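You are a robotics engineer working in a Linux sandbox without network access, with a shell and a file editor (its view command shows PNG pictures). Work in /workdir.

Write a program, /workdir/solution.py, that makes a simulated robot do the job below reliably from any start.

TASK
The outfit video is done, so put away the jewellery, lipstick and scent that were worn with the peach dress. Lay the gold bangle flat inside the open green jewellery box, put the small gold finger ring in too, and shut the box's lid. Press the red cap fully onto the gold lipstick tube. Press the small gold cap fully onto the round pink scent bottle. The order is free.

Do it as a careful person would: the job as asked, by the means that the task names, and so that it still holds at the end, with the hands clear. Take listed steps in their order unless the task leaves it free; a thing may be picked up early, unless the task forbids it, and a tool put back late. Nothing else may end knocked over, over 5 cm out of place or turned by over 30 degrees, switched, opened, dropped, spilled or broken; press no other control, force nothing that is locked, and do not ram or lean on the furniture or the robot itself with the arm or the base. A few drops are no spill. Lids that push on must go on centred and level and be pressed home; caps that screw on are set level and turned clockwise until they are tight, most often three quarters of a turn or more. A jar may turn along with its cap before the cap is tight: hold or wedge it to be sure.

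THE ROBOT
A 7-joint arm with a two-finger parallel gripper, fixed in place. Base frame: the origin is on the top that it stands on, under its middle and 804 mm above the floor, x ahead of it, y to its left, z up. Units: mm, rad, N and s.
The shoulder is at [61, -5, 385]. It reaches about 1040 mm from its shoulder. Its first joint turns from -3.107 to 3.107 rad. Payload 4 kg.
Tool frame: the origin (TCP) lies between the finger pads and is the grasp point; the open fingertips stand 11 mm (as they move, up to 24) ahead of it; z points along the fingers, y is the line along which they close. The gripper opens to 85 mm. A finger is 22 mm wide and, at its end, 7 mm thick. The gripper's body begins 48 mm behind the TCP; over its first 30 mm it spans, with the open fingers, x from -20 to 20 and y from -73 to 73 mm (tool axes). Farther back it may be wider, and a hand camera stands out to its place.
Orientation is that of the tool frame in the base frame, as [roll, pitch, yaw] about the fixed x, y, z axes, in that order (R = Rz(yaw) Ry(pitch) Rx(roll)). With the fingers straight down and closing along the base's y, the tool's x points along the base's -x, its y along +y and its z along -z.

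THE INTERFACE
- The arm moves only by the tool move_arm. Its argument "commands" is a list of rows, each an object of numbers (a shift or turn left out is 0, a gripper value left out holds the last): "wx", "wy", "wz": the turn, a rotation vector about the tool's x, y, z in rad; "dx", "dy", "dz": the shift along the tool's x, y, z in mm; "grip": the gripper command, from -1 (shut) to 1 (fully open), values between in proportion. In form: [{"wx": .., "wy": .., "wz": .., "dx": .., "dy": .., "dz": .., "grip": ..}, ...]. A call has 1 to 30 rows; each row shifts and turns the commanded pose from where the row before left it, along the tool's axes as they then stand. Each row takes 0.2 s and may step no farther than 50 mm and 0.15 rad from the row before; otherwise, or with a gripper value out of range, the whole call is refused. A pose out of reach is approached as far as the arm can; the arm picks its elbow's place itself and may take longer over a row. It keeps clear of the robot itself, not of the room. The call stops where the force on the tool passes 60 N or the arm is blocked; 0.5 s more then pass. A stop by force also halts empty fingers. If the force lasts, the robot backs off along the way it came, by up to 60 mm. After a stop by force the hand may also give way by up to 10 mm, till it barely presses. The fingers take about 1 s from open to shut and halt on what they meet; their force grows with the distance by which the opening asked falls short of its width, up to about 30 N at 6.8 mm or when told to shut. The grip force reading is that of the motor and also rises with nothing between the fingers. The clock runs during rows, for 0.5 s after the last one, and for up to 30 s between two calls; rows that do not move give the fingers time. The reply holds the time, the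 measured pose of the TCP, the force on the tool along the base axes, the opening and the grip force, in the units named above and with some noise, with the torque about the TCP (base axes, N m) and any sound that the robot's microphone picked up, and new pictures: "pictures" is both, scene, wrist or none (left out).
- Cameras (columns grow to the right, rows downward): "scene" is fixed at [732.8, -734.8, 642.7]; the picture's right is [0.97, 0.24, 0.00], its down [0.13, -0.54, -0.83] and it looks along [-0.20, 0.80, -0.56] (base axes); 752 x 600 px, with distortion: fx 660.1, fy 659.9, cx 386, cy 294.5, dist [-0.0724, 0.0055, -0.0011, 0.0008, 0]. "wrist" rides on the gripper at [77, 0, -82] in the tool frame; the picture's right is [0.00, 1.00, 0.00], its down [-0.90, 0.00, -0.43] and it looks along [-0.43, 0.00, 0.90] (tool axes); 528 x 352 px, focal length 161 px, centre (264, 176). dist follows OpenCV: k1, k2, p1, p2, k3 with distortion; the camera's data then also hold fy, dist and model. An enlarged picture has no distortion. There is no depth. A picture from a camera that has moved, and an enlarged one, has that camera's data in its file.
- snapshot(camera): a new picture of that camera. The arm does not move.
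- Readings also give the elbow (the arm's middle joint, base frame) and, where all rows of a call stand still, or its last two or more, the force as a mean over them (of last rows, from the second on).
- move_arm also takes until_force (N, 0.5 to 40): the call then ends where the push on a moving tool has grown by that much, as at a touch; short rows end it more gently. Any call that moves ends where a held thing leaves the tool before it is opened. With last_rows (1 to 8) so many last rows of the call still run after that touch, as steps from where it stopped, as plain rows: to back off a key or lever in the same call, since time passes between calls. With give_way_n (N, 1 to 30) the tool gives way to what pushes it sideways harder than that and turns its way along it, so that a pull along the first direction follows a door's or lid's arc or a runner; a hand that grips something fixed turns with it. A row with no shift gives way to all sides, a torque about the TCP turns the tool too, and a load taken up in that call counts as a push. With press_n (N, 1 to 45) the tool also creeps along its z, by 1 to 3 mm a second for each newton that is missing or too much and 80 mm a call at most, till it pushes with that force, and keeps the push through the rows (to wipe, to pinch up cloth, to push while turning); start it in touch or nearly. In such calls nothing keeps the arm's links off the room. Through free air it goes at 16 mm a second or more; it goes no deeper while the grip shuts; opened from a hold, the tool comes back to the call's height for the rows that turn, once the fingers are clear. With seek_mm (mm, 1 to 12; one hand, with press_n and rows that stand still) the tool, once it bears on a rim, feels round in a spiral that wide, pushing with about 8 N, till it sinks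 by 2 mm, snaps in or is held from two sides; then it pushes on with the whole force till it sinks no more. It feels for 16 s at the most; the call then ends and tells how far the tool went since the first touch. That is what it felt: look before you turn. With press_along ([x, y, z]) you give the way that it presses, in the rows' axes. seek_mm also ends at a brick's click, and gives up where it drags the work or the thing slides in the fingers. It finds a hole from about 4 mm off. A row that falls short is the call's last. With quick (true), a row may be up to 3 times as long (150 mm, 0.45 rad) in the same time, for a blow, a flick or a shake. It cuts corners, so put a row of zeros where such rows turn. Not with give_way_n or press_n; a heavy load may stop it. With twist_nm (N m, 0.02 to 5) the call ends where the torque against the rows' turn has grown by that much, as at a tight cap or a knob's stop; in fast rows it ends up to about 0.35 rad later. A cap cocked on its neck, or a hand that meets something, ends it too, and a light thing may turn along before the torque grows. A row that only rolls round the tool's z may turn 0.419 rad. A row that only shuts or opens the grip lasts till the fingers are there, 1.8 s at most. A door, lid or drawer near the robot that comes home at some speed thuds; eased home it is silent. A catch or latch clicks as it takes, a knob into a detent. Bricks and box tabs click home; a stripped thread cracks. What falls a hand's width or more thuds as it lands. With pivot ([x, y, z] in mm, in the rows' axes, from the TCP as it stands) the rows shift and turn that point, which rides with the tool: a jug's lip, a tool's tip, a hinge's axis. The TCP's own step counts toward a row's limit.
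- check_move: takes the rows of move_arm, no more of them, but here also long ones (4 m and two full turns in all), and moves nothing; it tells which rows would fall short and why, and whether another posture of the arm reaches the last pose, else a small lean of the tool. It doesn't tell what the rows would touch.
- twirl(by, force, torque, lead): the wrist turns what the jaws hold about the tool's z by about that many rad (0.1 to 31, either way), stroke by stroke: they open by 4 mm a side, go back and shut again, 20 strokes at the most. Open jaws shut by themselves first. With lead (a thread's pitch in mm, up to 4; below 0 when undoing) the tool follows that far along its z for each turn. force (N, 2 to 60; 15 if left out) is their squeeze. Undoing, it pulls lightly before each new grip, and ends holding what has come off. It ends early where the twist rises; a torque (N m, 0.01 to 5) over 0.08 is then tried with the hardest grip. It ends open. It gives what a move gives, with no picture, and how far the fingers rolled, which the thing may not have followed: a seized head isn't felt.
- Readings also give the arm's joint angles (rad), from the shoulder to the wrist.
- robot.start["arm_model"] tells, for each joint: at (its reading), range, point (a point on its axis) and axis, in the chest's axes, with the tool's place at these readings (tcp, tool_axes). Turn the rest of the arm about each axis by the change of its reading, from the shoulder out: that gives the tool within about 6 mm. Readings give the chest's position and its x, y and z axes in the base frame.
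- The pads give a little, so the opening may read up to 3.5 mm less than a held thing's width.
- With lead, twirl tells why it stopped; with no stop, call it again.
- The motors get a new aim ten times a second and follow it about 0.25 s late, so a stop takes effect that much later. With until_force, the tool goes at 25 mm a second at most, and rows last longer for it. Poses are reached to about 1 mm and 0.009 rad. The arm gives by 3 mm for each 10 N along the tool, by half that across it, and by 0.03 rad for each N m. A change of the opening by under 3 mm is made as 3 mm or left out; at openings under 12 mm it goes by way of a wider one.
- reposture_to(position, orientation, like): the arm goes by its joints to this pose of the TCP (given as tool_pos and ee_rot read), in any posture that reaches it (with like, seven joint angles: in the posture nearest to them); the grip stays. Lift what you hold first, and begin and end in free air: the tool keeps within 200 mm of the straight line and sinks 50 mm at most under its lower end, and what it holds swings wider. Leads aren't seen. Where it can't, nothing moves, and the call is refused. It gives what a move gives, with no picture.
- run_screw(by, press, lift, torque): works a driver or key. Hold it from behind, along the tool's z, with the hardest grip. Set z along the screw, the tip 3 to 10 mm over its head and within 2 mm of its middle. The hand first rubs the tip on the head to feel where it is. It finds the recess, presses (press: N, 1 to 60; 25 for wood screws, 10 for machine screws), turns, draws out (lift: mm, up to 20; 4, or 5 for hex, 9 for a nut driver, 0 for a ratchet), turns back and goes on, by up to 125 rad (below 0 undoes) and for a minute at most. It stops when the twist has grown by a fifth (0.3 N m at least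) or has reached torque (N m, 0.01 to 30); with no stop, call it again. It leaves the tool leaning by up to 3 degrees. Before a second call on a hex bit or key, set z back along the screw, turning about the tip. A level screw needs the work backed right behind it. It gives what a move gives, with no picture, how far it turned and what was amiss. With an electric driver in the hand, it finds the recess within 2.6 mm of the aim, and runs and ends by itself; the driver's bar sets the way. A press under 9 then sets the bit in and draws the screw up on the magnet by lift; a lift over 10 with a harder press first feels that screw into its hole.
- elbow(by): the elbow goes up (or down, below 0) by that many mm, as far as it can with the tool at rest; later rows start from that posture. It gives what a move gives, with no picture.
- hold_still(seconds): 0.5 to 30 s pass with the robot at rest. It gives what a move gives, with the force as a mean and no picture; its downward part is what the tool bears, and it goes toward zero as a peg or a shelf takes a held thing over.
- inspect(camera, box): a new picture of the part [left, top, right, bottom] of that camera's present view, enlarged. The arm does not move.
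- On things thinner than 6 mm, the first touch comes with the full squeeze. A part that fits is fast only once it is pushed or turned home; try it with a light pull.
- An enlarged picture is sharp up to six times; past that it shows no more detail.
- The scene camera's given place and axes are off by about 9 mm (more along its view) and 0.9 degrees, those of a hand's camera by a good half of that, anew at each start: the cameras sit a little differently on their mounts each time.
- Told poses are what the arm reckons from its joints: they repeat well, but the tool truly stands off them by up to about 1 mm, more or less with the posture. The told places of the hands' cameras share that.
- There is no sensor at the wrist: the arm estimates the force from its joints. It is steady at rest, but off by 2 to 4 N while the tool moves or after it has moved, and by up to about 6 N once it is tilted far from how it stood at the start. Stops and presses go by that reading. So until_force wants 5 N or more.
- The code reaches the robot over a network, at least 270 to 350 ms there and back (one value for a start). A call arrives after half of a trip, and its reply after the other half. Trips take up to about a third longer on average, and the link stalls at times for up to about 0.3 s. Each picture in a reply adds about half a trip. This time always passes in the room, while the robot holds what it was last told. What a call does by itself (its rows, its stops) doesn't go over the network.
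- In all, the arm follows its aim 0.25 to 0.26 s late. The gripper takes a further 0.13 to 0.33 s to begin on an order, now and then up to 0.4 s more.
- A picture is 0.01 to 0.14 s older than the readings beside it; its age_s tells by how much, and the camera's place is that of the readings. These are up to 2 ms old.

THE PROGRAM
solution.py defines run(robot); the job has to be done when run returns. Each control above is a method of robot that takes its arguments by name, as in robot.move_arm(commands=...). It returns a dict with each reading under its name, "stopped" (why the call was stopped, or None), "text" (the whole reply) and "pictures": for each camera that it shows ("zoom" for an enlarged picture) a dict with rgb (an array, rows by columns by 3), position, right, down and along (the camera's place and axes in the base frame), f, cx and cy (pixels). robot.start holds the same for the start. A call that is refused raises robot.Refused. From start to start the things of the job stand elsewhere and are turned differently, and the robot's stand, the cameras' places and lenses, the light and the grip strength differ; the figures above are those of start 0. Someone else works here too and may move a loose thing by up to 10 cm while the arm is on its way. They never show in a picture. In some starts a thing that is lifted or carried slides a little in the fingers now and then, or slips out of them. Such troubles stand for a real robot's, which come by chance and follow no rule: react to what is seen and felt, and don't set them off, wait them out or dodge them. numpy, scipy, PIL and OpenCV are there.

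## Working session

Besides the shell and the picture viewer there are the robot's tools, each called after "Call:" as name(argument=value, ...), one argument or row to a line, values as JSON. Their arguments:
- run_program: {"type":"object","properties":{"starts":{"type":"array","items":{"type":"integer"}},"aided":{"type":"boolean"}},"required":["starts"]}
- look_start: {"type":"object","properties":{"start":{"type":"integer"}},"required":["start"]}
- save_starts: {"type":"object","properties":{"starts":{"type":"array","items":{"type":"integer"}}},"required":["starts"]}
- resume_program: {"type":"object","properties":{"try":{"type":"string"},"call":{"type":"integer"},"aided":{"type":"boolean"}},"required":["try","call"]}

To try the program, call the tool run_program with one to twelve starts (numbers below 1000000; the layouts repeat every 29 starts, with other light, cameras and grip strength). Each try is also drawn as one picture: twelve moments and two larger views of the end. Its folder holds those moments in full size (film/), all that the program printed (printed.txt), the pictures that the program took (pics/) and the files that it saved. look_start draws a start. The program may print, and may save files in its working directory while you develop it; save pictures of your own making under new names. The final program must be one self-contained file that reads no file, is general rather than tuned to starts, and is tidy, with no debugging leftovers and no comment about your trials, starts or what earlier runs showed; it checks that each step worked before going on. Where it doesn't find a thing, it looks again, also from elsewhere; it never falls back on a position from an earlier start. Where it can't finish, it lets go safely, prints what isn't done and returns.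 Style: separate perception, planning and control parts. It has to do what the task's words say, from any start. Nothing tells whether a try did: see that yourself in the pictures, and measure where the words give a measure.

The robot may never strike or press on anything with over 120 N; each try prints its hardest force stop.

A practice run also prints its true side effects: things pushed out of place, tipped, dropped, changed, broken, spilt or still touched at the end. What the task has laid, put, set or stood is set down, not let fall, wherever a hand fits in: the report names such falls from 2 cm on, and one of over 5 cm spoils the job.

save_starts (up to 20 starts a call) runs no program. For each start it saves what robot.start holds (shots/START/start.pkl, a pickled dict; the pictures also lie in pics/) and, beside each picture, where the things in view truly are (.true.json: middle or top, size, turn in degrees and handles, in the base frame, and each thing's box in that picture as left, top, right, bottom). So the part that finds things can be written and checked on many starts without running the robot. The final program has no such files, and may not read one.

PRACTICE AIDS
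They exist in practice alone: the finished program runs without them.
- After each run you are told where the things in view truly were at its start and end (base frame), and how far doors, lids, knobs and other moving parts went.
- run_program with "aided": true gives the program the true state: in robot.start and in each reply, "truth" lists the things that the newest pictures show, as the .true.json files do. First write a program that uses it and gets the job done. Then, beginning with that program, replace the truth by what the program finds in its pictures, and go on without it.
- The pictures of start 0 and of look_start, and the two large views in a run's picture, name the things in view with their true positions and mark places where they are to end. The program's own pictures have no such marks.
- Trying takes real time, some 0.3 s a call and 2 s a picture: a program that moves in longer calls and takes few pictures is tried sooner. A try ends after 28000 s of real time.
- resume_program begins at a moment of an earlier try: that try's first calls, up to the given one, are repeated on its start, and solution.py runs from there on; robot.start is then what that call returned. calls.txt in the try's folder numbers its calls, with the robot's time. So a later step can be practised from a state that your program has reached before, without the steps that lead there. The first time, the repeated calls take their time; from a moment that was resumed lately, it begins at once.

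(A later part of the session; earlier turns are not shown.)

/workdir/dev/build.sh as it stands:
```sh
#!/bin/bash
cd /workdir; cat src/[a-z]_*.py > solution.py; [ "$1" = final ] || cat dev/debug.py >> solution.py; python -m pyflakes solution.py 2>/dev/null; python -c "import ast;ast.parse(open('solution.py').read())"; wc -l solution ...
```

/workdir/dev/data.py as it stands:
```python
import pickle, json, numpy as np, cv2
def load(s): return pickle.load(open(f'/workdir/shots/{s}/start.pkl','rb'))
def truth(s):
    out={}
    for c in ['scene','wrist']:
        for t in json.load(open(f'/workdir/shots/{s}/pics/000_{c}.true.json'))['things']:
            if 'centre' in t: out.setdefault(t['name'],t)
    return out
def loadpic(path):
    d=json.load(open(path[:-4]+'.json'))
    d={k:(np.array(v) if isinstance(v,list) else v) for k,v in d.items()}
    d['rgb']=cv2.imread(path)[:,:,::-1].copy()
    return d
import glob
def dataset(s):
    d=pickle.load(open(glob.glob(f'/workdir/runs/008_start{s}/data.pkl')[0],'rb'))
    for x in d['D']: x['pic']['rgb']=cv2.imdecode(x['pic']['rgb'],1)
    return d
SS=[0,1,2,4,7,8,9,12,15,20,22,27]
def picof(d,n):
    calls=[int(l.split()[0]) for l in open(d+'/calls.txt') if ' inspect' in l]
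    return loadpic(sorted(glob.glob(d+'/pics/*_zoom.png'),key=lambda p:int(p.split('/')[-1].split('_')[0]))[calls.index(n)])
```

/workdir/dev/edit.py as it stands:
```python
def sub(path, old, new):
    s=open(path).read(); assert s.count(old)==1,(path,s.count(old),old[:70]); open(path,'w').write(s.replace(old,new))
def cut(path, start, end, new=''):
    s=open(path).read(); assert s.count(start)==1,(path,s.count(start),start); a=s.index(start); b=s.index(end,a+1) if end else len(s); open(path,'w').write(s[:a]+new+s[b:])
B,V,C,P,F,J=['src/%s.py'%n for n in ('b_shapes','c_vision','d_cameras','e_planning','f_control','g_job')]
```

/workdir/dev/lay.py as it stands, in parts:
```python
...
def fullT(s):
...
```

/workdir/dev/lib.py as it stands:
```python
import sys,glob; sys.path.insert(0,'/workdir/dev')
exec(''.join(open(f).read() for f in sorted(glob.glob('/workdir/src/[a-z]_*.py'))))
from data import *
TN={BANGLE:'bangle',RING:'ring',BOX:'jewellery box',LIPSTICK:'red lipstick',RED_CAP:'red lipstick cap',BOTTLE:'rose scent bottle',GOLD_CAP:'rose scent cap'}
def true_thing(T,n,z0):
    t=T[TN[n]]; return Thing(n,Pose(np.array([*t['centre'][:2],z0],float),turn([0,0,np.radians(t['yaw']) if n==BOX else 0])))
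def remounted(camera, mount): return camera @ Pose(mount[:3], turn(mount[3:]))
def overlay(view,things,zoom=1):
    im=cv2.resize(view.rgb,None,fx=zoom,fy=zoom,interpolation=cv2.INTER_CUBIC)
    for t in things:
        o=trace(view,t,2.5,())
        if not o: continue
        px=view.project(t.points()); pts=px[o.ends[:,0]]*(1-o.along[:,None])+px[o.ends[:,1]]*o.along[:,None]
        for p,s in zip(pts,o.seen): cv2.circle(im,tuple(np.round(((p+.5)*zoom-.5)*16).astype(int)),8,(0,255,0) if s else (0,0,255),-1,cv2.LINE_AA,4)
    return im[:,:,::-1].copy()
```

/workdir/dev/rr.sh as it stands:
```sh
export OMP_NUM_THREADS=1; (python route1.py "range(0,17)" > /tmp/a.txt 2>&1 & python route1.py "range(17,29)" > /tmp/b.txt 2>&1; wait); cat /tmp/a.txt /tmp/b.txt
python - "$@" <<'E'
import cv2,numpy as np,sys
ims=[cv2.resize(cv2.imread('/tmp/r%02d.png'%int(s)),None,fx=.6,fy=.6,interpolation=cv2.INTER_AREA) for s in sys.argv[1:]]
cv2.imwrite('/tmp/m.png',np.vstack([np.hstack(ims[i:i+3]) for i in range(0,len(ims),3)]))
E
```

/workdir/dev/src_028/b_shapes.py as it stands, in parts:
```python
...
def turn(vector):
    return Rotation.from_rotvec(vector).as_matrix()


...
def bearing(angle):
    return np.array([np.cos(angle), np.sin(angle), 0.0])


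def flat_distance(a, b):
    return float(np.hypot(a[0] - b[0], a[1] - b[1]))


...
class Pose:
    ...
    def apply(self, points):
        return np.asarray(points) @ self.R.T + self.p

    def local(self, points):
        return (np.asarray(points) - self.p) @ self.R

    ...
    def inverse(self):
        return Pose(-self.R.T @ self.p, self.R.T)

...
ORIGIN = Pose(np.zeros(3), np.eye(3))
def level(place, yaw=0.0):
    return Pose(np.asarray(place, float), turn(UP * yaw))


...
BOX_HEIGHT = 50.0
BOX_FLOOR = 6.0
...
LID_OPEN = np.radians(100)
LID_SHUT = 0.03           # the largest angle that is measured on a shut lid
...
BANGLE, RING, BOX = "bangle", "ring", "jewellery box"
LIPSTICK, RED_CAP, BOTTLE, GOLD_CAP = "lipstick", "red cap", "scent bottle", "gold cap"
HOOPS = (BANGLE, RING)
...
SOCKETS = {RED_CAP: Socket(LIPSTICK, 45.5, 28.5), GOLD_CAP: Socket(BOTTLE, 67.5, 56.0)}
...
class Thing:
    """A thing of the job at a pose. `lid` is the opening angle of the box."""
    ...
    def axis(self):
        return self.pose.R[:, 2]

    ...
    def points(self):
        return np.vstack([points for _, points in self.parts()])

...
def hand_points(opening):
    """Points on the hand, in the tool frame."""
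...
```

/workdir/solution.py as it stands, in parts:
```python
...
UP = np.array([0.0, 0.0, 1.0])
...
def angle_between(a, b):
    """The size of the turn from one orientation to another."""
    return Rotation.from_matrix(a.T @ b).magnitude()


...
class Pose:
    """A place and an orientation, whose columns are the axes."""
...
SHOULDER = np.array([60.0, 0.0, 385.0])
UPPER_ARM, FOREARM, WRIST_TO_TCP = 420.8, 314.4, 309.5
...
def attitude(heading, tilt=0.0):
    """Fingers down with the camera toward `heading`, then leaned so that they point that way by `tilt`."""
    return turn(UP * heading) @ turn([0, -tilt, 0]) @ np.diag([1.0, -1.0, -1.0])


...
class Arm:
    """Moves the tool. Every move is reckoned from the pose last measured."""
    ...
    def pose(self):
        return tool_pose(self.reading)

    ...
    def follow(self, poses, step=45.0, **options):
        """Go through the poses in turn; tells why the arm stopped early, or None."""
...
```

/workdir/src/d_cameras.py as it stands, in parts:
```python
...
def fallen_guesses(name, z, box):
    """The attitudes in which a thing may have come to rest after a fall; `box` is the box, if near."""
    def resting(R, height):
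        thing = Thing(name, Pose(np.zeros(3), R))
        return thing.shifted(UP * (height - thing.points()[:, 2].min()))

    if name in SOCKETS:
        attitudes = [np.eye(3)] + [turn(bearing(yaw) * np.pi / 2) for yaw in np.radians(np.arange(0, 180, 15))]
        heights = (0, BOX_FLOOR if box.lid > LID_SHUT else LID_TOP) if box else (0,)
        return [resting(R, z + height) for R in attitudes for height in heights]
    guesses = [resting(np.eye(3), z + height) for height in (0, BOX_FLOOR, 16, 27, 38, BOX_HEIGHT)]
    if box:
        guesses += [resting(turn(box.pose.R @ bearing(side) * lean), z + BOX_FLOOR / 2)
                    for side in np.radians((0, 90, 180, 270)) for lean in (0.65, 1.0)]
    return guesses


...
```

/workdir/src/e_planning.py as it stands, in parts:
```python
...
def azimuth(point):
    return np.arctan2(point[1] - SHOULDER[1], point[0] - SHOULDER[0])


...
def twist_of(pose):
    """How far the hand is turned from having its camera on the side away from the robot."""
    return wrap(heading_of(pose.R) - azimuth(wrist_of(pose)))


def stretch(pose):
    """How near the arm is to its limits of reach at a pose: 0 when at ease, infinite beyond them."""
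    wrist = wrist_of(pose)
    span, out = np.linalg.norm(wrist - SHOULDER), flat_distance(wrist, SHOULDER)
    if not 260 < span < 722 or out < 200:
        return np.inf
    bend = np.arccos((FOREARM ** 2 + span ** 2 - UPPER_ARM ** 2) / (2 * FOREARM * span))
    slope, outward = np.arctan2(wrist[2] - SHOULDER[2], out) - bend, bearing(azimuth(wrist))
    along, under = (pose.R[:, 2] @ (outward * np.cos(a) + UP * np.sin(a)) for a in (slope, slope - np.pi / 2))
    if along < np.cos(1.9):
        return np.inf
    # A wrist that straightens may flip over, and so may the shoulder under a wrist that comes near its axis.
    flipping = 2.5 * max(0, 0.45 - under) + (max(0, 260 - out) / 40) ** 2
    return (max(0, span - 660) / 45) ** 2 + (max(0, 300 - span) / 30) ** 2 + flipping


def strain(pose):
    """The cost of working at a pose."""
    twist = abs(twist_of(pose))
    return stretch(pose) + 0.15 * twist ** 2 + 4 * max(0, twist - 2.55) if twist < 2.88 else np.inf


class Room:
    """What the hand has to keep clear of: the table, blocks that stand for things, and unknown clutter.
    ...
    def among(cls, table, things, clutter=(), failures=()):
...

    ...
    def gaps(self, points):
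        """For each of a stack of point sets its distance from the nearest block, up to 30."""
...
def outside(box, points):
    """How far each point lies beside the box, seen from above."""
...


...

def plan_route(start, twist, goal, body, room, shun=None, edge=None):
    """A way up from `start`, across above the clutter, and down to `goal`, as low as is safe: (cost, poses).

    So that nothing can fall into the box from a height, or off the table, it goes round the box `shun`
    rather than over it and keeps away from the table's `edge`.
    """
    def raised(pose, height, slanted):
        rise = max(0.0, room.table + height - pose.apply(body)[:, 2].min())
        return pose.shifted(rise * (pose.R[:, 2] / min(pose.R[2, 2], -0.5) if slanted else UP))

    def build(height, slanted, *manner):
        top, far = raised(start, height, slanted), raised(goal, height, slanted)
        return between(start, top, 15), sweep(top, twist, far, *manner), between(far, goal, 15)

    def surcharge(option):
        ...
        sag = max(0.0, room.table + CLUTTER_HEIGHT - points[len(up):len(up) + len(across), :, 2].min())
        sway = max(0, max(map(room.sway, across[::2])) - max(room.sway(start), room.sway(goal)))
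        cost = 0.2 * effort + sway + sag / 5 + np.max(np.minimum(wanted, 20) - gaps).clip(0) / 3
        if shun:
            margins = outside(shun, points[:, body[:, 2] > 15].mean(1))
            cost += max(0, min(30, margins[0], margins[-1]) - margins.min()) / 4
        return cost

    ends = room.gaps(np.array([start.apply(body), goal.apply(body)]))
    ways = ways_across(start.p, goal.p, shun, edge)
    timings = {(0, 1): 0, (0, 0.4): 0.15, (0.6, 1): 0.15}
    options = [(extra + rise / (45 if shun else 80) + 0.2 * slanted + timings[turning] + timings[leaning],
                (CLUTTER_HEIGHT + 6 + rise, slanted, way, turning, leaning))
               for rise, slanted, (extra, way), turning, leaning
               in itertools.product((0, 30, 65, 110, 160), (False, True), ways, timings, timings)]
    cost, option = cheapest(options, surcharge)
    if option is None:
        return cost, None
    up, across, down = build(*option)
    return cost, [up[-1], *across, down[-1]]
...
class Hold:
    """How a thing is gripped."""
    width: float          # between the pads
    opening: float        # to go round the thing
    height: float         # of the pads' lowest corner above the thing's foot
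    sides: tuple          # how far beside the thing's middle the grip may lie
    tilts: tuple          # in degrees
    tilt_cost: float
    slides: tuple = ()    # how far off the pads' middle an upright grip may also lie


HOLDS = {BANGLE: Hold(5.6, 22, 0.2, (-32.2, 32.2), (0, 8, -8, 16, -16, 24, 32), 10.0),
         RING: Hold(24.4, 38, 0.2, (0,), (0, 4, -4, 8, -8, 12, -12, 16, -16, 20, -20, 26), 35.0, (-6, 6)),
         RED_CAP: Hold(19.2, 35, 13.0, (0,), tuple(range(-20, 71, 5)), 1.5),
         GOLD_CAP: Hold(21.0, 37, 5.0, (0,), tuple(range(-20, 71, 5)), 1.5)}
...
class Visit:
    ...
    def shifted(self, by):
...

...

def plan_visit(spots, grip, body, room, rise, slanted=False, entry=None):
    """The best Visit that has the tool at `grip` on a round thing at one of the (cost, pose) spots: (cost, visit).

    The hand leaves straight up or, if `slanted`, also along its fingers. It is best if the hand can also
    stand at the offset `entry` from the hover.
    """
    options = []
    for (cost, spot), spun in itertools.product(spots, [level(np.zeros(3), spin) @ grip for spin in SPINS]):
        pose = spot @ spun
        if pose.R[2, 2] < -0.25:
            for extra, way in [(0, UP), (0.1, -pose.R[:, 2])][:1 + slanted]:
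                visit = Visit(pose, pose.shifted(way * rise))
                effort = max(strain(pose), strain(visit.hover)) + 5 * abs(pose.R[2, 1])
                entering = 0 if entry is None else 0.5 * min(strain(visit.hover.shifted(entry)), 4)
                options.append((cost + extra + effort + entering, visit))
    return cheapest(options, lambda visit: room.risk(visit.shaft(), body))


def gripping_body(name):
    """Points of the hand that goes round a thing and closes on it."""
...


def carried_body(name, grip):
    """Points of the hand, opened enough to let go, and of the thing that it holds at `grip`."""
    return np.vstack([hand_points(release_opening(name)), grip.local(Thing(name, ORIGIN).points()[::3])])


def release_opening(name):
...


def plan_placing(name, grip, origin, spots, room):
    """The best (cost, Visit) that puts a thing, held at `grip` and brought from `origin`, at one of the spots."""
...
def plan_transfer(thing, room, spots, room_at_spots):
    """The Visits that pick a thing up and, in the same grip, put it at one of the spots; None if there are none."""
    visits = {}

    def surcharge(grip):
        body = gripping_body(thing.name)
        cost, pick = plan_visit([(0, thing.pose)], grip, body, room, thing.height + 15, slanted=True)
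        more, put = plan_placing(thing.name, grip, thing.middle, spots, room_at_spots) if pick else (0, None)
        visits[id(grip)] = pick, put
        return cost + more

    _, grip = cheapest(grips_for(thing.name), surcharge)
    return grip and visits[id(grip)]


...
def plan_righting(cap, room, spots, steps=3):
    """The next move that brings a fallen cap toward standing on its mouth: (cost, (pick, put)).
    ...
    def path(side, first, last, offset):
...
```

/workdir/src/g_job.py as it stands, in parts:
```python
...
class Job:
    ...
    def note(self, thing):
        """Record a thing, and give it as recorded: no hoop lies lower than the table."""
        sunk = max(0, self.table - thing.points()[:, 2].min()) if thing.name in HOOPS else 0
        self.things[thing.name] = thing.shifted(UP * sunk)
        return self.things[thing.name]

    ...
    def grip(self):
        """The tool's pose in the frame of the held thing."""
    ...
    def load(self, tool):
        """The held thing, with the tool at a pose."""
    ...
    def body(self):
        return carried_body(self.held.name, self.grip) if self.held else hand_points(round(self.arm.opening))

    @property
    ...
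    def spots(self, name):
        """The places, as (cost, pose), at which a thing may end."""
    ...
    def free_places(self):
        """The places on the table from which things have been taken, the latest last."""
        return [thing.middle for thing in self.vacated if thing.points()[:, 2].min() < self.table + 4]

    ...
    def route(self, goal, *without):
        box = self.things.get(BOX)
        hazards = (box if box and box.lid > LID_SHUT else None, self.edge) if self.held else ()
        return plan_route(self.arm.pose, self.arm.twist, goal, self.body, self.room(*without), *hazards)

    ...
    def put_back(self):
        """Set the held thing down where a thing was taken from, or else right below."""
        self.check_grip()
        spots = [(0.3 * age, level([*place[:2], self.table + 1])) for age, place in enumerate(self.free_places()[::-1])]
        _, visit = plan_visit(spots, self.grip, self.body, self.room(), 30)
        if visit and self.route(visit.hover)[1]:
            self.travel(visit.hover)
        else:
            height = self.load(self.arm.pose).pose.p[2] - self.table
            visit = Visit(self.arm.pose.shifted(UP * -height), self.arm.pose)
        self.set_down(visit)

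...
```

```bash
cd /workdir; cat runs/032_start0/log.txt | cut -c1-150; dev/build.sh
```

```text
0.00 40 720 would fall short: row 1 (row 1: joint 6, 7 at its end (1 is at the shoulder); short by 408.0 mm and 0.0 rad; another pos
0.00 40 724 would fall short: row 1 (row 1: joint 6, 7 at its end (1 is at the shoulder); short by 410.0 mm and 0.0 rad; another pos
0.00 40 727 would fall short: row 1 (row 1: joint 6, 7 at its end (1 is at the shoulder); short by 414.0 mm and 0.0 rad; another pos
0.00 40 730 would fall short: row 1 (row 1: joint 6, 7 at its end (1 is at the shoulder); short by 416.0 mm and 0.0 rad; another pos
0.00 40 733 would fall short: row 1 (row 1: joint 6, 7 at its end (1 is at the shoulder); short by 418.0 mm and 0.0 rad; another pos
0.00 40 736 would fall short: row 1 (row 1: joint 6, 7 at its end (1 is at the shoulder); short by 419.0 mm and 0.0 rad; another pos
0.00 40 740 would fall short: row 1 (row 1: joint 6, 7 at its end (1 is at the shoulder); short by 422.0 mm and 0.0 rad; no clear po
0.00 100 720 would fall short: row 1 (row 1: joint 6, 7 at its end (1 is at the shoulder); short by 372.0 mm and 0.0 rad; another pos
0.00 100 724 would fall short: row 1 (row 1: joint 6, 7 at its end (1 is at the shoulder); short by 375.0 mm and 0.0 rad; another pos
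0.00 100 727 would fall short: row 1 (row 1: joint 6, 7 at its end (1 is at the shoulder); short by 377.0 mm and 0.0 rad; another pos
0.00 100 730 would fall short: row 1 (row 1: joint 6, 7 at its end (1 is at the shoulder); short by 379.0 mm and 0.0 rad; another pos
0.00 100 733 would fall short: row 1 (row 1: joint 6, 7 at its end (1 is at the shoulder); short by 382.0 mm and 0.0 rad; another pos
0.00 100 736 would fall short: row 1 (row 1: joint 6, 7 at its end (1 is at the shoulder); short by 384.0 mm and 0.0 rad; another pos
0.00 100 740 would fall short: row 1 (row 1: joint 6, 7 at its end (1 is at the shoulder); short by 387.0 mm and 0.0 rad; no clear po
0.50 40 720 would fall short: row 1 (row 1: joint 6, 7 at its end (1 is at the shoulder); short by 515.0 mm and 0.0 rad; no clear po
0.50 40 724 would fall short: row 1 (row 1: joint 6, 7 at its end (1 is at the shoulder); short by 518.0 mm and 0.0 rad; no clear po
0.50 40 727 would fall short: row 1 (row 1: joint 6, 7 at its end (1 is at the shoulder); short by 521.0 mm and 0.0 rad; no clear po
0.50 40 730 would fall short: row 1 (row 1: joint 6, 7 at its end (1 is at the shoulder); short by 523.0 mm and 0.0 rad; no clear po
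0.50 40 733 would fall short: row 1 (row 1: joint 6, 7 at its end (1 is at the shoulder); short by 527.0 mm and 0.0 rad; no clear po
0.50 40 736 would fall short: row 1 (row 1: joint 6, 7 at its end (1 is at the shoulder); short by 529.0 mm and 0.0 rad; no clear po
0.50 40 740 would fall short: row 1 (row 1: joint 6, 7 at its end (1 is at the shoulder); short by 532.0 mm and 0.0 rad; no clear po
0.50 100 720 would fall short: row 1 (row 1: joint 6, 7 at its end (1 is at the shoulder); short by 489.0 mm and 0.0 rad; no clear po
0.50 100 724 would fall short: row 1 (row 1: joint 6, 7 at its end (1 is at the shoulder); short by 493.0 mm and 0.0 rad; no clear po
0.50 100 727 would fall short: row 1 (row 1: joint 6, 7 at its end (1 is at the shoulder); short by 495.0 mm and 0.0 rad; no clear po
0.50 100 730 would fall short: row 1 (row 1: joint 6, 7 at its end (1 is at the shoulder); short by 498.0 mm and 0.0 rad; no clear po
0.50 100 733 would fall short: row 1 (row 1: joint 6, 7 at its end (1 is at the shoulder); short by 501.0 mm and 0.0 rad; no clear po
0.50 100 736 would fall short: row 1 (row 1: joint 6, 7 at its end (1 is at the shoulder); short by 503.0 mm and 0.0 rad; no clear po
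0.50 100 740 would fall short: row 1 (row 1: joint 6, 7 at its end (1 is at the shoulder); short by 507.0 mm and 0.0 rad; no clear po
0.87 40 720 would fall short: row 1 (row 1: joint 6, 7 at its end (1 is at the shoulder); short by 579.0 mm and 0.0 rad; no clear po
0.87 40 724 would fall short: row 1 (row 1: joint 6, 7 at its end (1 is at the shoulder); short by 582.0 mm and 0.0 rad; no clear po
0.87 40 727 would fall short: row 1 (row 1: joint 6, 7 at its end (1 is at the shoulder); short by 585.0 mm and 0.0 rad; no clear po
0.87 40 730 would fall short: row 1 (row 1: joint 6, 7 at its end (1 is at the shoulder); short by 588.0 mm and 0.0 rad; no clear po
0.87 40 733 would fall short: row 1 (row 1: joint 6, 7 at its end (1 is at the shoulder); short by 590.0 mm and 0.0 rad; no clear po
0.87 40 736 would fall short: row 1 (row 1: joint 6, 7 at its end (1 is at the shoulder); short by 593.0 mm and 0.0 rad; no clear po
0.87 40 740 would fall short: row 1 (row 1: joint 6, 7 at its end (1 is at the shoulder); short by 596.0 mm and 0.0 rad; no clear po
0.87 100 720 would fall short: row 1 (row 1: joint 6, 7 at its end (1 is at the shoulder); short by 561.0 mm and 0.0 rad; no clear po
0.87 100 724 would fall short: row 1 (row 1: joint 6, 7 at its end (1 is at the shoulder); short by 565.0 mm and 0.0 rad; no clear po
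0.87 100 727 would fall short: row 1 (row 1: joint 6, 7 at its end (1 is at the shoulder); short by 568.0 mm and 0.0 rad; no clear po
0.87 100 730 would fall short: row 1 (row 1: joint 6, 7 at its end (1 is at the shoulder); short by 570.0 mm and 0.0 rad; no clear po
0.87 100 733 would fall short: row 1 (row 1: joint 6, 7 at its end (1 is at the shoulder); short by 573.0 mm and 0.0 rad; no clear po
0.87 100 736 would fall short: row 1 (row 1: joint 6, 7 at its end (1 is at the shoulder); short by 576.0 mm and 0.0 rad; no clear po
0.87 100 740 would fall short: row 1 (row 1: joint 6, 7 at its end (1 is at the shoulder); short by 579.0 mm and 0.0 rad; no clear po
real 700 [-480.3  147.4   65.5] 1.989 [-0.267, 1.36, -2.039, 1.534, 1.382, 2.04, 3.061] [-0.4, 0.2, -0.7]
real 715 [-494.6  147.4   64.6] 1.976 [-0.265, 1.358, -2.033, 1.543, 1.389, 2.039, 3.065] [-0.3, -0.2, -0.5]
real 720 [-499.   147.4   64.3] 1.97 [-0.26, 1.363, -2.04, 1.55, 1.403, 2.049, 3.058] [0.0, -0.2, 0.3]
real 724 [-501.8  147.8   63.1] 1.971 [-0.26, 1.365, -2.039, 1.548, 1.407, 2.047, 3.061] [-0.8, -0.3, 0.0]
real 727 [-505.   147.3   61.8] 1.959 [-0.26, 1.363, -2.033, 1.56, 1.412, 2.044, 3.063] [-1.1, -0.9, -0.5]
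real 730 [-507.   146.8   61.7] 1.951 [-0.26, 1.36, -2.03, 1.567, 1.419, 2.042, 3.061] [0.2, 0.4, -1.3]
real 733 [-509.   147.    60.6] 1.953 [-0.26, 1.361, -2.028, 1.566, 1.421, 2.04, 3.063] [-0.8, 0.3, -0.5]
real 736 [-511.9  146.5   60.2] 1.947 [-0.255, 1.367, -2.035, 1.576, 1.435, 2.051, 3.054] [-1.2, 0.8, -0.5]
real 740 [-515.2  146.9   59.1] 1.938 [-0.258, 1.368, -2.033, 1.585, 1.442, 2.044, 3.061] [-0.6, 0.0, -0.7]
2155 solution.py
```

```bash
cd /workdir; cat src/[a-f]_*.py > solution.py; cat >> solution.py <<'EOF'

def run(robot):
    arm = Arm(robot)
    out = open('log.txt', 'w')
    arm.reading = robot.reposture_to(position=[540., 0., 360.], orientation=[np.pi, 0.0, 0.0], like=[0, 0.45, 0.0, 1.45, 0.0, 1.25, 0.0])
    for tilt, zz in ((0.0, 220), (0.87, 220)):
        R = attitude(0.0, tilt); wz = zz - WRIST_TO_TCP * R[2, 2] - SHOULDER[2]
        for span in (600, 700, 715, 720, 724, 727, 730, 733, 736, 740, 600):
            goal = Pose(np.array([60 + np.sqrt(span**2 - wz**2), 0, 0]) + WRIST_TO_TCP * R[:, 2] * [1, 1, 0] + UP * zz, R)
            arm.follow([goal]); e=(arm.pose.p - goal.p).round(1); arm.follow([goal])
            out.write('real %d %s %s %s %s %s\n' % (span, e, (arm.pose.p - goal.p).round(1), np.round(angle_between(arm.pose.R, goal.R), 3), arm.reading['joint angles'], arm.reading['ft_force']))
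    out.close()
EOF
```

```text
(no output)
```

Call:
run_program(
  starts=[0],
  aided=true,
)

```text
start 0: the program ran to its end; ended at 60 s after 45 calls; force stops 0; side effects: none; picture: runs/033_start0/film.png
truly, at the start (base frame, mm): bangle middle [687.0, -231.0, -1.0], turned -5.0 degrees; jewellery box top [503.0, 96.0, 2.0], turned 60.0 degrees; ring middle [634.0, -17.0, -2.0], turned 100.0 degrees; jewellery box middle [503.0, 96.0, 21.0], turned 60.0 degrees; jewellery box lid middle [539.0, 156.0, 105.0], turned to 100.0 degrees (shut 0.0, open 100.0); red lipstick middle [321.0, 288.0, 28.0], turned -140.0 degrees; rose scent bottle middle [798.0, -158.0, 31.0], turned 97.0 degrees; red lipstick cap middle [311.0, 212.0, 16.0], turned 135.0 degrees
truly, at the end (base frame, mm): bangle middle [687.0, -231.0, -1.0], turned -5.0 degrees; jewellery box top [503.0, 96.0, 2.0], turned 60.0 degrees; ring middle [634.0, -17.0, -2.0], turned 100.0 degrees; jewellery box middle [503.0, 96.0, 21.0], turned 60.0 degrees; jewellery box lid middle [539.0, 156.0, 105.0], turned to 100.0 degrees (shut 0.0, open 100.0); red lipstick middle [321.0, 288.0, 28.0], turned -140.0 degrees; rose scent bottle middle [798.0, -158.0, 31.0], turned 97.0 degrees; rose scent cap middle [841.0, -233.0, 7.0], turned 135.0 degrees
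truly, parts that move: jewellery box lid turns from 0 (shut) to 100 (open) degrees: 100 at the start, 100 to 100 on the way, 100 at the end
```

```bash
cd /workdir; cat runs/033_start0/log.txt | cut -c1-150; dev/build.sh
```

```text
real 600 [ 1.2 -0.1  0.3] [-0.5 -0.4  0.5] 0.007 [0.012, 0.801, 0.03, 1.257, -0.026, 1.079, 0.017] [0.0, 0.5, -0.3]
real 700 [-0.7  0.3 -1.1] [ 0.8 -0.6  0.2] 0.004 [0.009, 1.101, 0.042, 0.614, -0.037, 1.429, 0.014] [-0.8, 0.1, -1.2]
real 715 [-0.1 -0.2  0.1] [-0.3 -0.1  0.3] 0.003 [0.007, 1.161, 0.044, 0.482, -0.04, 1.497, 0.01] [-0.9, -0.7, -0.8]
real 720 [-0.1  1.1 -0.4] [ 0.3 -0.3 -0.1] 0.003 [0.005, 1.19, 0.045, 0.415, -0.042, 1.534, 0.01] [-1.1, 0.8, -1.5]
real 724 [-0.7 -0.5 -0.3] [0.6 0.1 1.2] 0.003 [0.005, 1.218, 0.045, 0.351, -0.044, 1.571, 0.009] [-1.5, -0.5, -0.4]
real 727 [-0.7  0.5 -0.2] [ 0.5 -0.2 -0.4] 0.007 [0.003, 1.241, 0.045, 0.302, -0.044, 1.597, 0.016] [-0.3, -0.3, -0.8]
real 730 [-0.7 -0.1  0.3] [0.7 0.2 0.7] 0.006 [0.003, 1.299, 0.051, 0.166, -0.047, 1.682, 0.003] [-0.4, -0.7, -0.2]
real 733 [-0.1 -0.5 -0.8] [0.8 0.3 0.6] 0.007 [0.002, 1.309, 0.049, 0.143, -0.047, 1.688, 0.012] [-1.1, 0.3, -1.0]
real 736 [-1.   0.2 -1. ] [-1.4  0.4  0.2] 0.003 [0.0, 1.347, 0.058, 0.054, -0.058, 1.738, 0.0] [-1.4, 0.3, 0.1]
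real 740 [-5.4  0.4  0.1] [-2.3 -0.6  0.1] 0.01 [0.0, 1.356, 0.192, 0.033, -0.194, 1.744, 0.012] [-1.6, 0.0, -1.1]
real 600 [1.9 1.1 1.5] [ 1.1 -1.2 -0.2] 0.005 [0.091, 0.812, 0.19, 1.248, -0.161, 1.096, 0.112] [0.2, -0.7, -0.3]
real 600 [-0.3  1.1  0.3] [-0.1 -0.1 -0.5] 0.005 [0.009, 0.993, 0.019, 1.248, -0.236, 0.031, 0.223] [-0.1, 1.4, -0.7]
real 700 [-0.1  0.9 -0.3] [ 0.8 -0.5  0.5] 0.004 [0.033, 1.253, 0.138, 0.63, -0.244, 0.394, 0.136] [0.0, 1.7, -0.8]
real 715 [-1.  -0.  -1.1] [0.3 0.6 1.3] 0.007 [0.028, 1.318, 0.161, 0.475, -0.246, 0.487, 0.105] [0.3, 2.0, -1.1]
real 720 [-0.1 -0.3 -0.9] [ 0.6 -0.3  0.1] 0.006 [0.026, 1.347, 0.169, 0.412, -0.244, 0.518, 0.091] [0.8, 1.0, -0.9]
real 724 [-0.6  0.5  1.3] [ 0.4 -0.1 -1.4] 0.008 [0.026, 1.381, 0.19, 0.333, -0.234, 0.569, 0.07] [-0.1, 2.0, -0.9]
real 727 [-0.1 -0.6  0.3] [-0.  -0.6  0.5] 0.004 [0.021, 1.388, 0.185, 0.314, -0.239, 0.574, 0.072] [0.7, 2.0, -0.5]
real 730 [-0.1  0.9 -0.6] [0.1 0.2 0.4] 0.006 [0.017, 1.412, 0.19, 0.258, -0.237, 0.604, 0.061] [1.7, 2.0, -0.6]
real 733 [-0.1 -0.2  0. ] [0.8 0.3 0.6] 0.006 [0.009, 1.459, 0.201, 0.143, -0.234, 0.67, 0.04] [1.3, 1.1, -0.9]
real 736 [-1.3 -0.2 -0.7] [-0.9 -0.1 -1. ] 0.006 [0.003, 1.501, 0.239, 0.049, -0.25, 0.724, 0.007] [0.2, 1.4, -0.6]
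real 740 [-5.   0.2 -0.1] [-5.   0.2 -0.3] 0.005 [0.003, 1.501, 0.239, 0.049, -0.25, 0.724, 0.007] [0.6, 1.1, -0.4]
real 600 [0.1 0.2 1.5] [ 0.3 -0.8 -1.7] 0.005 [0.005, 0.997, 0.016, 1.243, -0.267, 0.038, 0.257] [1.1, 1.0, -0.3]
2155 solution.py
```

```bash
cd /workdir/dev; ls -t | head -40; cat lay.py; cat right1.py 2>/dev/null | head -40
```

```text
route1.py
rr.sh
clutter.pkl
clut1.py
lay.py
drops.py
sups.py
mont.py
src_028
rims.py
draw2.py
map1.py
hooktest.py
src_025b
src_025
int1.py
conf1.py
src_024
watch1.py
debug.py
src_023
shelf.py
plan2.py
elb2.py
elb1.py
src_020
draw1.py
brief.sh
src_019
inhand2.py
data.py
dbg15.py
tilt1.py
exp_tilt.py
plan1.py
edit.py
src_016
exp_drop.py
exp_head.py
exp_hold.py
from lib import *
def fullT(s):
    T=truth(s); z0=T['jewellery box']['foot_top_z'][0]
    loc={'polish tin':(0,0),'red lipstick cap':(-99,382),'rose scent cap':(431,-63)}
    ref=[n for n in loc if n in T]
    if not ref:
        T['polish tin']=dict(centre=[410,-170,0],yaw=135); ref=['polish tin']
    ref=ref[0]
    for n,h in [('red lipstick cap',20),('rose scent cap',11)]:
        if n not in T:
            d=Rotation.from_euler('z',T[ref]['yaw']-135,degrees=True).apply([*(np.array(loc[n])-loc[ref]),0])
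            T[n]=dict(centre=[T[ref]['centre'][0]+d[0],T[ref]['centre'][1]+d[1],z0+h])
    return T,z0
if __name__=='__main__':
  for s in range(29):
    T,z0=fullT(s); o=[]
    for n in TN:
        if TN[n] not in T: o.append(n[:4]+' ?'); continue
        c=T[TN[n]]['centre']; az=np.degrees(np.arctan2(c[1],c[0]-60))
        o.append('%s %3d@%4d'%(n[:5],np.hypot(c[0]-60,c[1]),az)+(' y%4d'%((T[TN[n]]['yaw']-az+180)%360-180) if n==BOX else ''))
    print('%2d'%s,int(z0),'|'.join(o))
```

```bash
cd /workdir/dev; cat lib.py | head -30; cat map1.py
```

```text
import sys,glob; sys.path.insert(0,'/workdir/dev')
exec(''.join(open(f).read() for f in sorted(glob.glob('/workdir/src/[a-z]_*.py'))))
from data import *
TN={BANGLE:'bangle',RING:'ring',BOX:'jewellery box',LIPSTICK:'red lipstick',RED_CAP:'red lipstick cap',BOTTLE:'rose scent bottle',GOLD_CAP:'rose scent cap'}
def true_thing(T,n,z0):
    t=T[TN[n]]; return Thing(n,Pose(np.array([*t['centre'][:2],z0],float),turn([0,0,np.radians(t['yaw']) if n==BOX else 0])))
def remounted(camera, mount): return camera @ Pose(mount[:3], turn(mount[3:]))
def overlay(view,things,zoom=1):
    im=cv2.resize(view.rgb,None,fx=zoom,fy=zoom,interpolation=cv2.INTER_CUBIC)
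    for t in things:
        o=trace(view,t,2.5,())
        if not o: continue
        px=view.project(t.points()); pts=px[o.ends[:,0]]*(1-o.along[:,None])+px[o.ends[:,1]]*o.along[:,None]
        for p,s in zip(pts,o.seen): cv2.circle(im,tuple(np.round(((p+.5)*zoom-.5)*16).astype(int)),8,(0,255,0) if s else (0,0,255),-1,cv2.LINE_AA,4)
    return im[:,:,::-1].copy()
from lay import *
s=int(sys.argv[1])
T,z0=fullT(s); th={n:true_thing(T,n,z0) for n in TN if TN[n] in T}; box=th[BOX]
room=Room.among(z0,[t for n,t in th.items() if n not in HOOPS]); spots=floor_spots(box)
print('layout',s)
for x in (90,80,67,33,0,-33,-67):
    o=''
    for y in (-100,-92.2,-57,0,57,92.2,100):
        inside=abs(x)<34 and abs(y)<58
        r=Thing(RING,level(box.pose.apply([x,y,BOX_FLOOR*inside])))
        if inside:
            v=plan_transfer(r,room,[(0,r.pose)],room)
        else:
            v=plan_drawing(r,room)
            if v: o+=' H%2d'%round(np.degrees(np.arccos(-v[0].pose.R[2,2]))); continue
            v=plan_transfer(r,room,spots,room)
        o+='   X' if not v else '%4s'%(('i' if inside else '')+str(round(np.degrees(np.arccos(min(1,-v[0].pose.R[2,2]))))))
    print('%4d'%x,o,flush=True)
```

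```bash
cd /workdir/dev; cat > right1.py <<'EOF'
from lay import *
import time,pickle
CL=pickle.load(open('clutter.pkl','rb'))
def lying(name,xy,yaw,z0,kind='side'):
    R={'side':turn(bearing(yaw+np.pi/2)*np.pi/2),'up':turn([np.pi,0,0]),'ok':np.eye(3)}[kind]
    t=Thing(name,Pose(np.zeros(3),R)); t=t.shifted(np.array([*xy,0])-t.middle); return t.shifted(UP*(z0-t.points()[:,2].min()))
def setup(s,lid=0):
    T,z0=fullT(s); th={n:true_thing(T,n,z0) for n in TN if TN[n] in T}; th[BOX]=replace(th[BOX],lid=lid)
    return T,th,z0
def chain(cap,th,z0,cl,verbose=False):
    name=cap.name
    free=[th[n].middle for n in (BANGLE,RING,name) if n in th]
    room=Room.among(z0,[t for n,t in th.items() if n not in (name,*HOOPS)],cl)
    for k in range(5):
        if cap.axis[2]>0.7: return k
        c,v=plan_righting(cap,room,[cap.middle]+free)
        if v is None: return -1-k
        if verbose: print('  cost %.1f'%c,[(x.pose.p.round(),round(np.degrees(np.arccos(-x.pose.R[2,2]))),round(twist_of(x.pose),2)) for x in v])
        free.append(cap.middle)
        cap=replace(cap,pose=v[1].pose@v[0].pose.inverse()@cap.pose)
    return -9
if __name__=='__main__':
  if sys.argv[1]=='one':
    for lid in (LID_OPEN,0):
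        T,th,z0=setup(15,lid)
        print(lid,chain(lying(RED_CAP,(787,-21),np.arctan2(.42,.91),z0),th,z0,CL[15],True))
  else:
    rng=np.random.default_rng(int(sys.argv[2])); res=[]
    for s in eval(sys.argv[1]):
        T,th,z0=setup(s); o=[]; t0=time.time()
        yaw=np.radians([T[k]['yaw'] for k in ('polish tin','red lipstick cap','rose scent cap') if 'yaw' in T.get(k,{})][0]); rc=th[RED_CAP].pose.p[:2]; w_=bearing(yaw-np.pi/2)[:2]
        for name in (RED_CAP,RED_CAP,RED_CAP,GOLD_CAP,GOLD_CAP,GOLD_CAP):
            base=SOCKETS[name].base
            if base not in th: continue
            while True:
                xy=th[name].pose.p[:2]+rng.random()*(th[base].pose.p-th[name].pose.p)[:2]+rng.normal(0,70,2)
                kind='side' if name==RED_CAP else rng.choice(['side','up'])
                cap=lying(name,xy,rng.random()*6.28,z0,kind)
                r=Room.among(z0,[t for n,t in th.items() if n not in (name,*HOOPS)])
                if (xy-rc)@w_<125 and r.gaps(cap.points())>0.5 and outside(th[BOX],cap.middle)>5: break
            k=chain(cap,th,z0,CL.get(s,())); res.append(k)
            o.append('%d'%k if k>=0 else 'X%d(%s %s d%d az%.0f gap %.0f)'%(k,name[:3],kind,flat_distance(xy,SHOULDER),np.degrees(azimuth(xy)),r.gaps(cap.points())))
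        print(s,' '.join(o),'%.0fs'%(time.time()-t0),flush=True)
    print('fail',np.mean(np.array(res)<0),len(res))
EOF
export OMP_NUM_THREADS=1; python right1.py one; (timeout 550 python right1.py "range(0,15)" 1 > /tmp/a.txt 2>&1 & timeout 550 python right1.py "range(15,29)" 2 > /tmp/b.txt 2>&1; wait); cat /tmp/a.txt /tmp/b.txt
```

```text
1.7453292519943295 -1
0 -1
0 1 2 X-1(red side d377 az43 gap 18) 2 2 X-1(gol side d947 az-17 gap 30) 5s
1 2 X-1(red side d281 az97 gap 3) 2 2 2 2 61s
2 1 2 X-1(red side d209 az47 gap 30) 2 1 2 2s
3 2 2 X-1(red side d257 az33 gap 30) 2 2 2 32s
4 2 2 2 X-1(gol up d875 az-11 gap 30) X-1(gol up d849 az-18 gap 5) X-1(gol up d713 az-11 gap 16) 6s
5 1 X-1(red side d440 az40 gap 4) 2 1 X-9(gol up d819 az-20 gap 30) 2 197s
```

```bash
cd /workdir; python3 - <<'EOF'
import sys
sys.path.insert(0,'dev')
from edit import *
# reach margin
sub(P,'''    if not 260 < span < 722 or out < 200:''','''    if not 260 < span < 732 or out < 200:''')
sub(P,'''    return (max(0, span - 660) / 45) ** 2 + (max(0, 300 - span) / 30) ** 2 + flipping''',
'''    reaching = (max(0, span - 660) / 45) ** 2 + (max(0, span - 716) / 5) ** 2
    return reaching + (max(0, 300 - span) / 30) ** 2 + flipping''')
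# low routes
sub(P,'''def plan_route(start, twist, goal, body, room, shun=None, edge=None):
    """A way up from `start`, across above the clutter, and down to `goal`, as low as is safe: (cost, poses).

    So that nothing can fall into the box from a height, or off the table, it goes round the box `shun`
    rather than over it and keeps away from the table's `edge`.
    """
''','''def plan_route(start, twist, goal, body, room, hazards=None):
    """A way up from `start`, across above the clutter, and down to `goal`, as low as is safe: (cost, poses).

    For a loaded hand, `hazards` are the open box and the table's edge. So that nothing can fall into the
    one from a height, or over the other, the way keeps from both, and is rather long than high.
    """
''')
sub(P,'''    ends = room.gaps(np.array([start.apply(body), goal.apply(body)]))
''','''    shun, edge = hazards or (None, None)
    ends = room.gaps(np.array([start.apply(body), goal.apply(body)]))
''')
sub(P,'rise / (45 if shun else 80)','rise / (15 if hazards else 80)')
sub(J,'''        hazards = (box if box and box.lid > LID_SHUT else None, self.edge) if self.held else ()
        return plan_route(self.arm.pose, self.arm.twist, goal, self.body, self.room(*without), *hazards)''',
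'''        hazards = self.held and (box if box and box.lid > LID_SHUT else None, self.edge)
        return plan_route(self.arm.pose, self.arm.twist, goal, self.body, self.room(*without), hazards)''')
# less turning while carrying
sub(P,'''def plan_visit(spots, grip, body, room, rise, slanted=False, entry=None):
    """The best Visit that has the tool at `grip` on a round thing at one of the (cost, pose) spots: (cost, visit).

    The hand leaves straight up or, if `slanted`, also along its fingers. It is best if the hand can also
    stand at the offset `entry` from the hover.
    """''','''def plan_visit(spots, grip, body, room, rise, slanted=False, wish=lambda hover: 0):
    """The best Visit that has the tool at `grip` on a round thing at one of the (cost, pose) spots: (cost, visit).

    The hand leaves straight up or, if `slanted`, also along its fingers. `wish` adds to the cost of a hover.
    """''')
sub(P,'''                entering = 0 if entry is None else 0.5 * min(strain(visit.hover.shifted(entry)), 4)
                options.append((cost + extra + effort + entering, visit))''','''                options.append((cost + extra + effort + wish(visit.hover), visit))''')
sub(P,'''    if name in SOCKETS:
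        return plan_visit(spots, grip, carried_body(name, grip), room, 22 + SOCKETS[name].rim - SOCKETS[name].home)
    spot = spots[0][1]
    entry = 140 * np.sign(spot.local(origin)[1]) * spot.R[:, 1]
    return plan_visit(spots, grip, carried_body(name, grip), room, BOX_HEIGHT - BOX_FLOOR + 4, entry=entry)
''','''    body, spot = carried_body(name, grip), spots[0][1]
    if name in SOCKETS:
        return plan_visit(spots, grip, body, room, 22 + SOCKETS[name].rim - SOCKETS[name].home)
    entry = 140 * np.sign(spot.local(origin)[1]) * spot.R[:, 1]
    return plan_visit(spots, grip, body, room, BOX_HEIGHT - BOX_FLOOR + HOLDS[name].sag + 4,
                      wish=lambda hover: 0.5 * min(strain(hover.shifted(entry)), 4))
''')
sub(P,'''        body = gripping_body(thing.name)
        cost, pick = plan_visit([(0, thing.pose)], grip, body, room, thing.height + 15, slanted=True)
        more, put = plan_placing(thing.name, grip, thing.middle, spots, room_at_spots) if pick else (0, None)
        visits[id(grip)] = pick, put
        return cost + more
''','''        cost, pick = picking(grip, lambda hover: 0)
        more, put = plan_placing(thing.name, grip, thing.middle, spots, room_at_spots) if pick else (0, None)
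        if put:
            cost, pick = picking(grip, lambda hover: 0.6 * abs(twist_of(hover) - twist_of(put.hover)))
        visits[id(grip)] = pick, put
        return cost + more
''')
sub(P,'''    visits = {}

    def surcharge(grip):
        cost, pick = picking''','''    visits, body = {}, gripping_body(thing.name)

    def picking(grip, wish):
        return plan_visit([(0, thing.pose)], grip, body, room, thing.height + 15, True, wish)

    def surcharge(grip):
        cost, pick = picking''')
sub(P,'''    slides: tuple = ()    # how far off the pads' middle an upright grip may also lie
''','''    slides: tuple = ()    # how far off the pads' middle an upright grip may also lie
    sag: float = 0.0      # how far the thing's free side may sink while it is carried
''')
sub(P,'''(0, 8, -8, 16, -16, 24, 32), 10.0),''','''(0, 8, -8, 16, -16, 24, 32), 10.0, sag=16.0),''')
sub(J,'''        return carried_body(self.held.name, self.grip) if self.held else hand_points(round(self.arm.opening))
''','''        """Points of the hand and of its load, in the tool frame."""
        if not self.held:
            return hand_points(round(self.arm.opening))
        return carried_body(self.held.name, self.grip, HOLDS[self.held.name].sag)
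''')
sub(P,'''def carried_body(name, grip):
    """Points of the hand, opened enough to let go, and of the thing that it holds at `grip`."""
    return np.vstack([hand_points(release_opening(name)), grip.local(Thing(name, ORIGIN).points()[::3])])
''','''def carried_body(name, grip, sag=0.0):
    """Points of the hand, opened enough to let go, and of the thing that it holds at `grip`."""
    points = Thing(name, ORIGIN).points()[::3]
    levers = np.abs(grip.local(points)[:, 1:2])
    return np.vstack([hand_points(release_opening(name)), grip.local(points - UP * sag * levers / levers.max())])
''')
sub(J,'''        """Record a thing, and give it as recorded: no hoop lies lower than the table."""
        sunk = max(0, self.table - thing.points()[:, 2].min()) if thing.name in HOOPS else 0
        self.things[thing.name] = thing.shifted(UP * sunk)
''','''        """Record a thing, and give it as recorded: the box or a hoop that is about on the table is right on it."""
        height = thing.points()[:, 2].min() - self.table
        self.things[thing.name] = thing.shifted(UP * -height) if thing.name in (BOX, *HOOPS) and height < 3 else thing
''')
sub(J,'''        spots = [(0.3 * age, level([*place[:2], self.table + 1])) for age, place in enumerate(self.free_places()[::-1])]
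        _, visit = plan_visit(spots, self.grip, self.body, self.room(), 30)
''','''        spots = [(flat_distance(place, self.arm.pose.p) / 50, level([*place[:2], self.table + 2]))
                 for place in self.free_places()]
        _, visit = plan_visit(spots, self.grip, carried_body(self.held.name, self.grip), self.room(), 30)
''')
sub(J,'''        """The places on the table from which things have been taken, the latest last."""''','''        """The places on the table from which things have been taken."""''')
EOF
grep -n "plan_visit(" src/*.py | cut -c1-170; dev/build.sh; cd dev; time bash rr.sh 19 28 16 12 17 15 14 22 11
```

```text
src/e_planning.py:363:def plan_visit(spots, grip, body, room, rise, slanted=False, wish=lambda hover: 0):
src/e_planning.py:400:        return plan_visit(spots, grip, body, room, 22 + SOCKETS[name].rim - SOCKETS[name].home)
src/e_planning.py:402:    return plan_visit(spots, grip, body, room, BOX_HEIGHT - BOX_FLOOR + HOLDS[name].sag + 4,
src/e_planning.py:411:        return plan_visit([(0, thing.pose)], grip, body, room, thing.height + 15, True, wish)
src/e_planning.py:436:        return min(plan_visit([(cost, spot)], grip, gripping_body(RING), room, 19)[0] for cost, grip in upright)
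src/e_planning.py:471:        cost, visit = plan_visit([(0, cap.pose)], grip, hand_points(0), room, 20)
src/g_job.py:327:        _, visit = plan_visit(spots, self.grip, carried_body(self.held.name, self.grip), self.room(), 30)
2167 solution.py
 0 E   0/124 | len 477 top 101 edge  77 risk  1.9 | len 271 top  86 edge  68 risk  2.4 | len 148 top  86 edge  74 risk  4.1 | len 139 top  89 edge  52 risk  5.1 8s
 1 E   0/125 | len 347 top 101 edge  44 risk  5.2 | len 396 top  86 edge 106 risk  1.0 | len 354 top  86 edge 134 risk  3.5 | len 176 top  89 edge  36 risk  7.3 13s
 2 E   0/124 | len 513 top 101 edge  77 risk  2.4 | len 366 top  86 edge  68 risk  2.8 | len 179 top  86 edge 134 risk  2.0 | len 225 top  89 edge  36 risk  7.9 6s
 3 E   0/121 | len 468 top 101 edge 127 risk  0.9 | len 243 top  86 edge  42 risk  4.1 | len 133 top  86 edge  91 risk  3.1 | len 244 top  89 edge  39 risk  8.3 9s
 4 E   0/122 | len 406 top 101 edge  38 risk  4.9 | len 232 top  86 edge  69 risk  1.9 | len 120 top  86 edge 134 risk  1.3 | len 153 top  89 edge  74 risk  3.8 11s
 5 E   0/125 | len 629 top 101 edge  52 risk  3.9 | len 252 top  86 edge  52 risk  1.6 | len 155 top  86 edge  35 risk  5.2 | len 192 top  89 edge  74 risk  4.1 8s
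 6 E   0/118 | len 671 top 101 edge  74 risk  2.7 | len 286 top  86 edge  74 risk  2.2 | len 318 top  86 edge 134 risk  2.5 | len 209 top  89 edge  74 risk  3.9 9s
 7 E   0/123 | len 368 top 101 edge  40 risk  6.5 | len 418 top  86 edge 120 risk  1.3 | len 382 top  86 edge  22 risk 10.3 | len 234 top  89 edge  74 risk  4.7 8s
 8 E   0/117 | len 464 top 101 edge 106 risk  0.5 | len 652 top  86 edge 106 risk  0.2 | len 184 top  86 edge 135 risk  1.5 | len 205 top  89 edge  75 risk  3.7 20s
 9 E   0/126 | len 569 top 101 edge  88 risk  2.3 | len 347 top  86 edge  88 risk  0.5 | len 368 top  86 edge 134 risk  2.0 | len 183 top  89 edge  74 risk  3.7 10s
10 E   0/118 | len 383 top 101 edge 104 risk  2.3 | len 223 top  86 edge 159 risk  0.1 | len 185 top  86 edge 134 risk  1.4 | len 153 top  89 edge  74 risk  3.6 5s
11 E   0/177 | len 489 top 101 edge   9 risk 11.1 | len 527 top  86 edge 111 risk  2.3 | len 193 top  86 edge   0 risk  8.4 | len 204 top  89 edge  47 risk  7.7 8s
12 E   0/127 | len 791 top 101 edge  57 risk  4.1 | len 1045 top 115 edge  73 risk  3.3 | len 258 top  86 edge 134 risk  2.5 | len 239 top  89 edge  34 risk  8.5 40s
13 E   0/128 | len 321 top 101 edge  99 risk  0.5 | len 333 top  86 edge  40 risk  6.9 | len 187 top  86 edge 106 risk  3.0 | len 188 top  89 edge  74 risk  4.3 14s
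14 E   0/134 | len 355 top 101 edge  74 risk  5.0 | len 525 top 116 edge  46 risk  6.6 | len 193 top  86 edge 113 risk  3.6 | len 168 top  89 edge  74 risk  4.2 41s
15 E   0/118 | len 412 top 101 edge  66 risk  2.6 | len 1083 top 116 edge  57 risk  8.4 | len 239 top  86 edge 135 risk  3.4 | len 255 top  89 edge  74 risk  5.1 37s
16 E   0/126 | len 537 top 101 edge  33 risk  9.2 | len 395 top  86 edge  53 risk  6.6 | len 174 top  86 edge 134 risk  1.9 | len 192 top  89 edge  74 risk  3.7 19s
{'bangle': np.float64(65.892065199289), 'ring': np.float64(52.43006268504054), 'red cap': np.float64(59.617455340802266), 'gold cap': np.float64(89.6905731511073)}
17 E   0/122 | len 680 top 101 edge  46 risk  5.0 | len 717 top 116 edge  58 risk  1.6 | len 112 top  86 edge 134 risk  1.2 | len 203 top  89 edge  74 risk  3.8 32s
18 E   0/128 | len 631 top 101 edge  62 risk  5.8 | len 438 top  86 edge  40 risk  5.2 | len 204 top  86 edge 134 risk  1.9 | len 224 top  89 edge  74 risk  3.9 8s
19 E  -1/119 | len 1181 top 211 edge  83 risk 14.1 | len 741 top 150 edge  83 risk  1.4 | len 392 top  86 edge  33 risk 13.4 | len 301 top  89 edge  74 risk  8.6 47s
20 E   0/118 | len 421 top 101 edge 104 risk  1.9 | len 569 top  86 edge 147 risk  0.2 | len 128 top  86 edge 133 risk  1.8 | len 160 top  89 edge  74 risk  3.5 9s
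21 E   0/126 | len 514 top 101 edge 101 risk  3.9 | len 341 top  86 edge 118 risk  0.9 | len 353 top  86 edge 135 risk  2.5 | len 236 top  89 edge  74 risk  4.5 9s
22 E   0/126 | len 721 top 101 edge  76 risk  2.9 | len 325 top  86 edge 105 risk  0.2 | len 205 top  86 edge 134 risk  2.6 | len 237 top  89 edge  74 risk  5.0 27s
23 E   0/121 | len 445 top 101 edge  65 risk  3.8 | len 273 top  86 edge  67 risk  2.6 | len 145 top  86 edge  55 risk  3.9 | len 300 top  89 edge  74 risk  5.0 11s
24 E   0/128 | len 446 top 101 edge  61 risk  4.2 | len 319 top  86 edge  65 risk  2.1 | len 191 top  86 edge  24 risk  6.9 | len 144 top  89 edge  74 risk  3.7 8s
25 E   0/126 | len 355 top 101 edge 109 risk  1.1 | len 263 top  86 edge  84 risk  1.1 | len 311 top  86 edge  79 risk  5.3 | len 298 top  89 edge  74 risk  5.2 11s
26 E  -1/136 | len 336 top 101 edge  70 risk  2.5 | len 264 top  86 edge  82 risk  2.0 | len 193 top  86 edge  48 risk  6.8 | len 147 top  89 edge  69 risk  5.5 9s
27 E   0/125 | len 444 top 101 edge  59 risk  3.7 | len 242 top  86 edge  74 risk  1.7 | len 140 top  86 edge  86 risk  2.7 | len 163 top  89 edge  74 risk  3.6 7s
28 E   0/125 | len 948 top 211 edge  46 risk 29.8 | len 551 top  86 edge  74 risk  1.5 | len 156 top  86 edge  67 risk  4.6 | len 185 top  89 edge  74 risk  3.7 23s
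{'bangle': np.float64(78.68071470312897), 'ring': np.float64(20.604993951244477), 'red cap': np.float64(53.55469759486075), 'gold cap': np.float64(56.072076317155236)}
real	4m25.330s
user	7m40.566s
sys	0m2.449s
```

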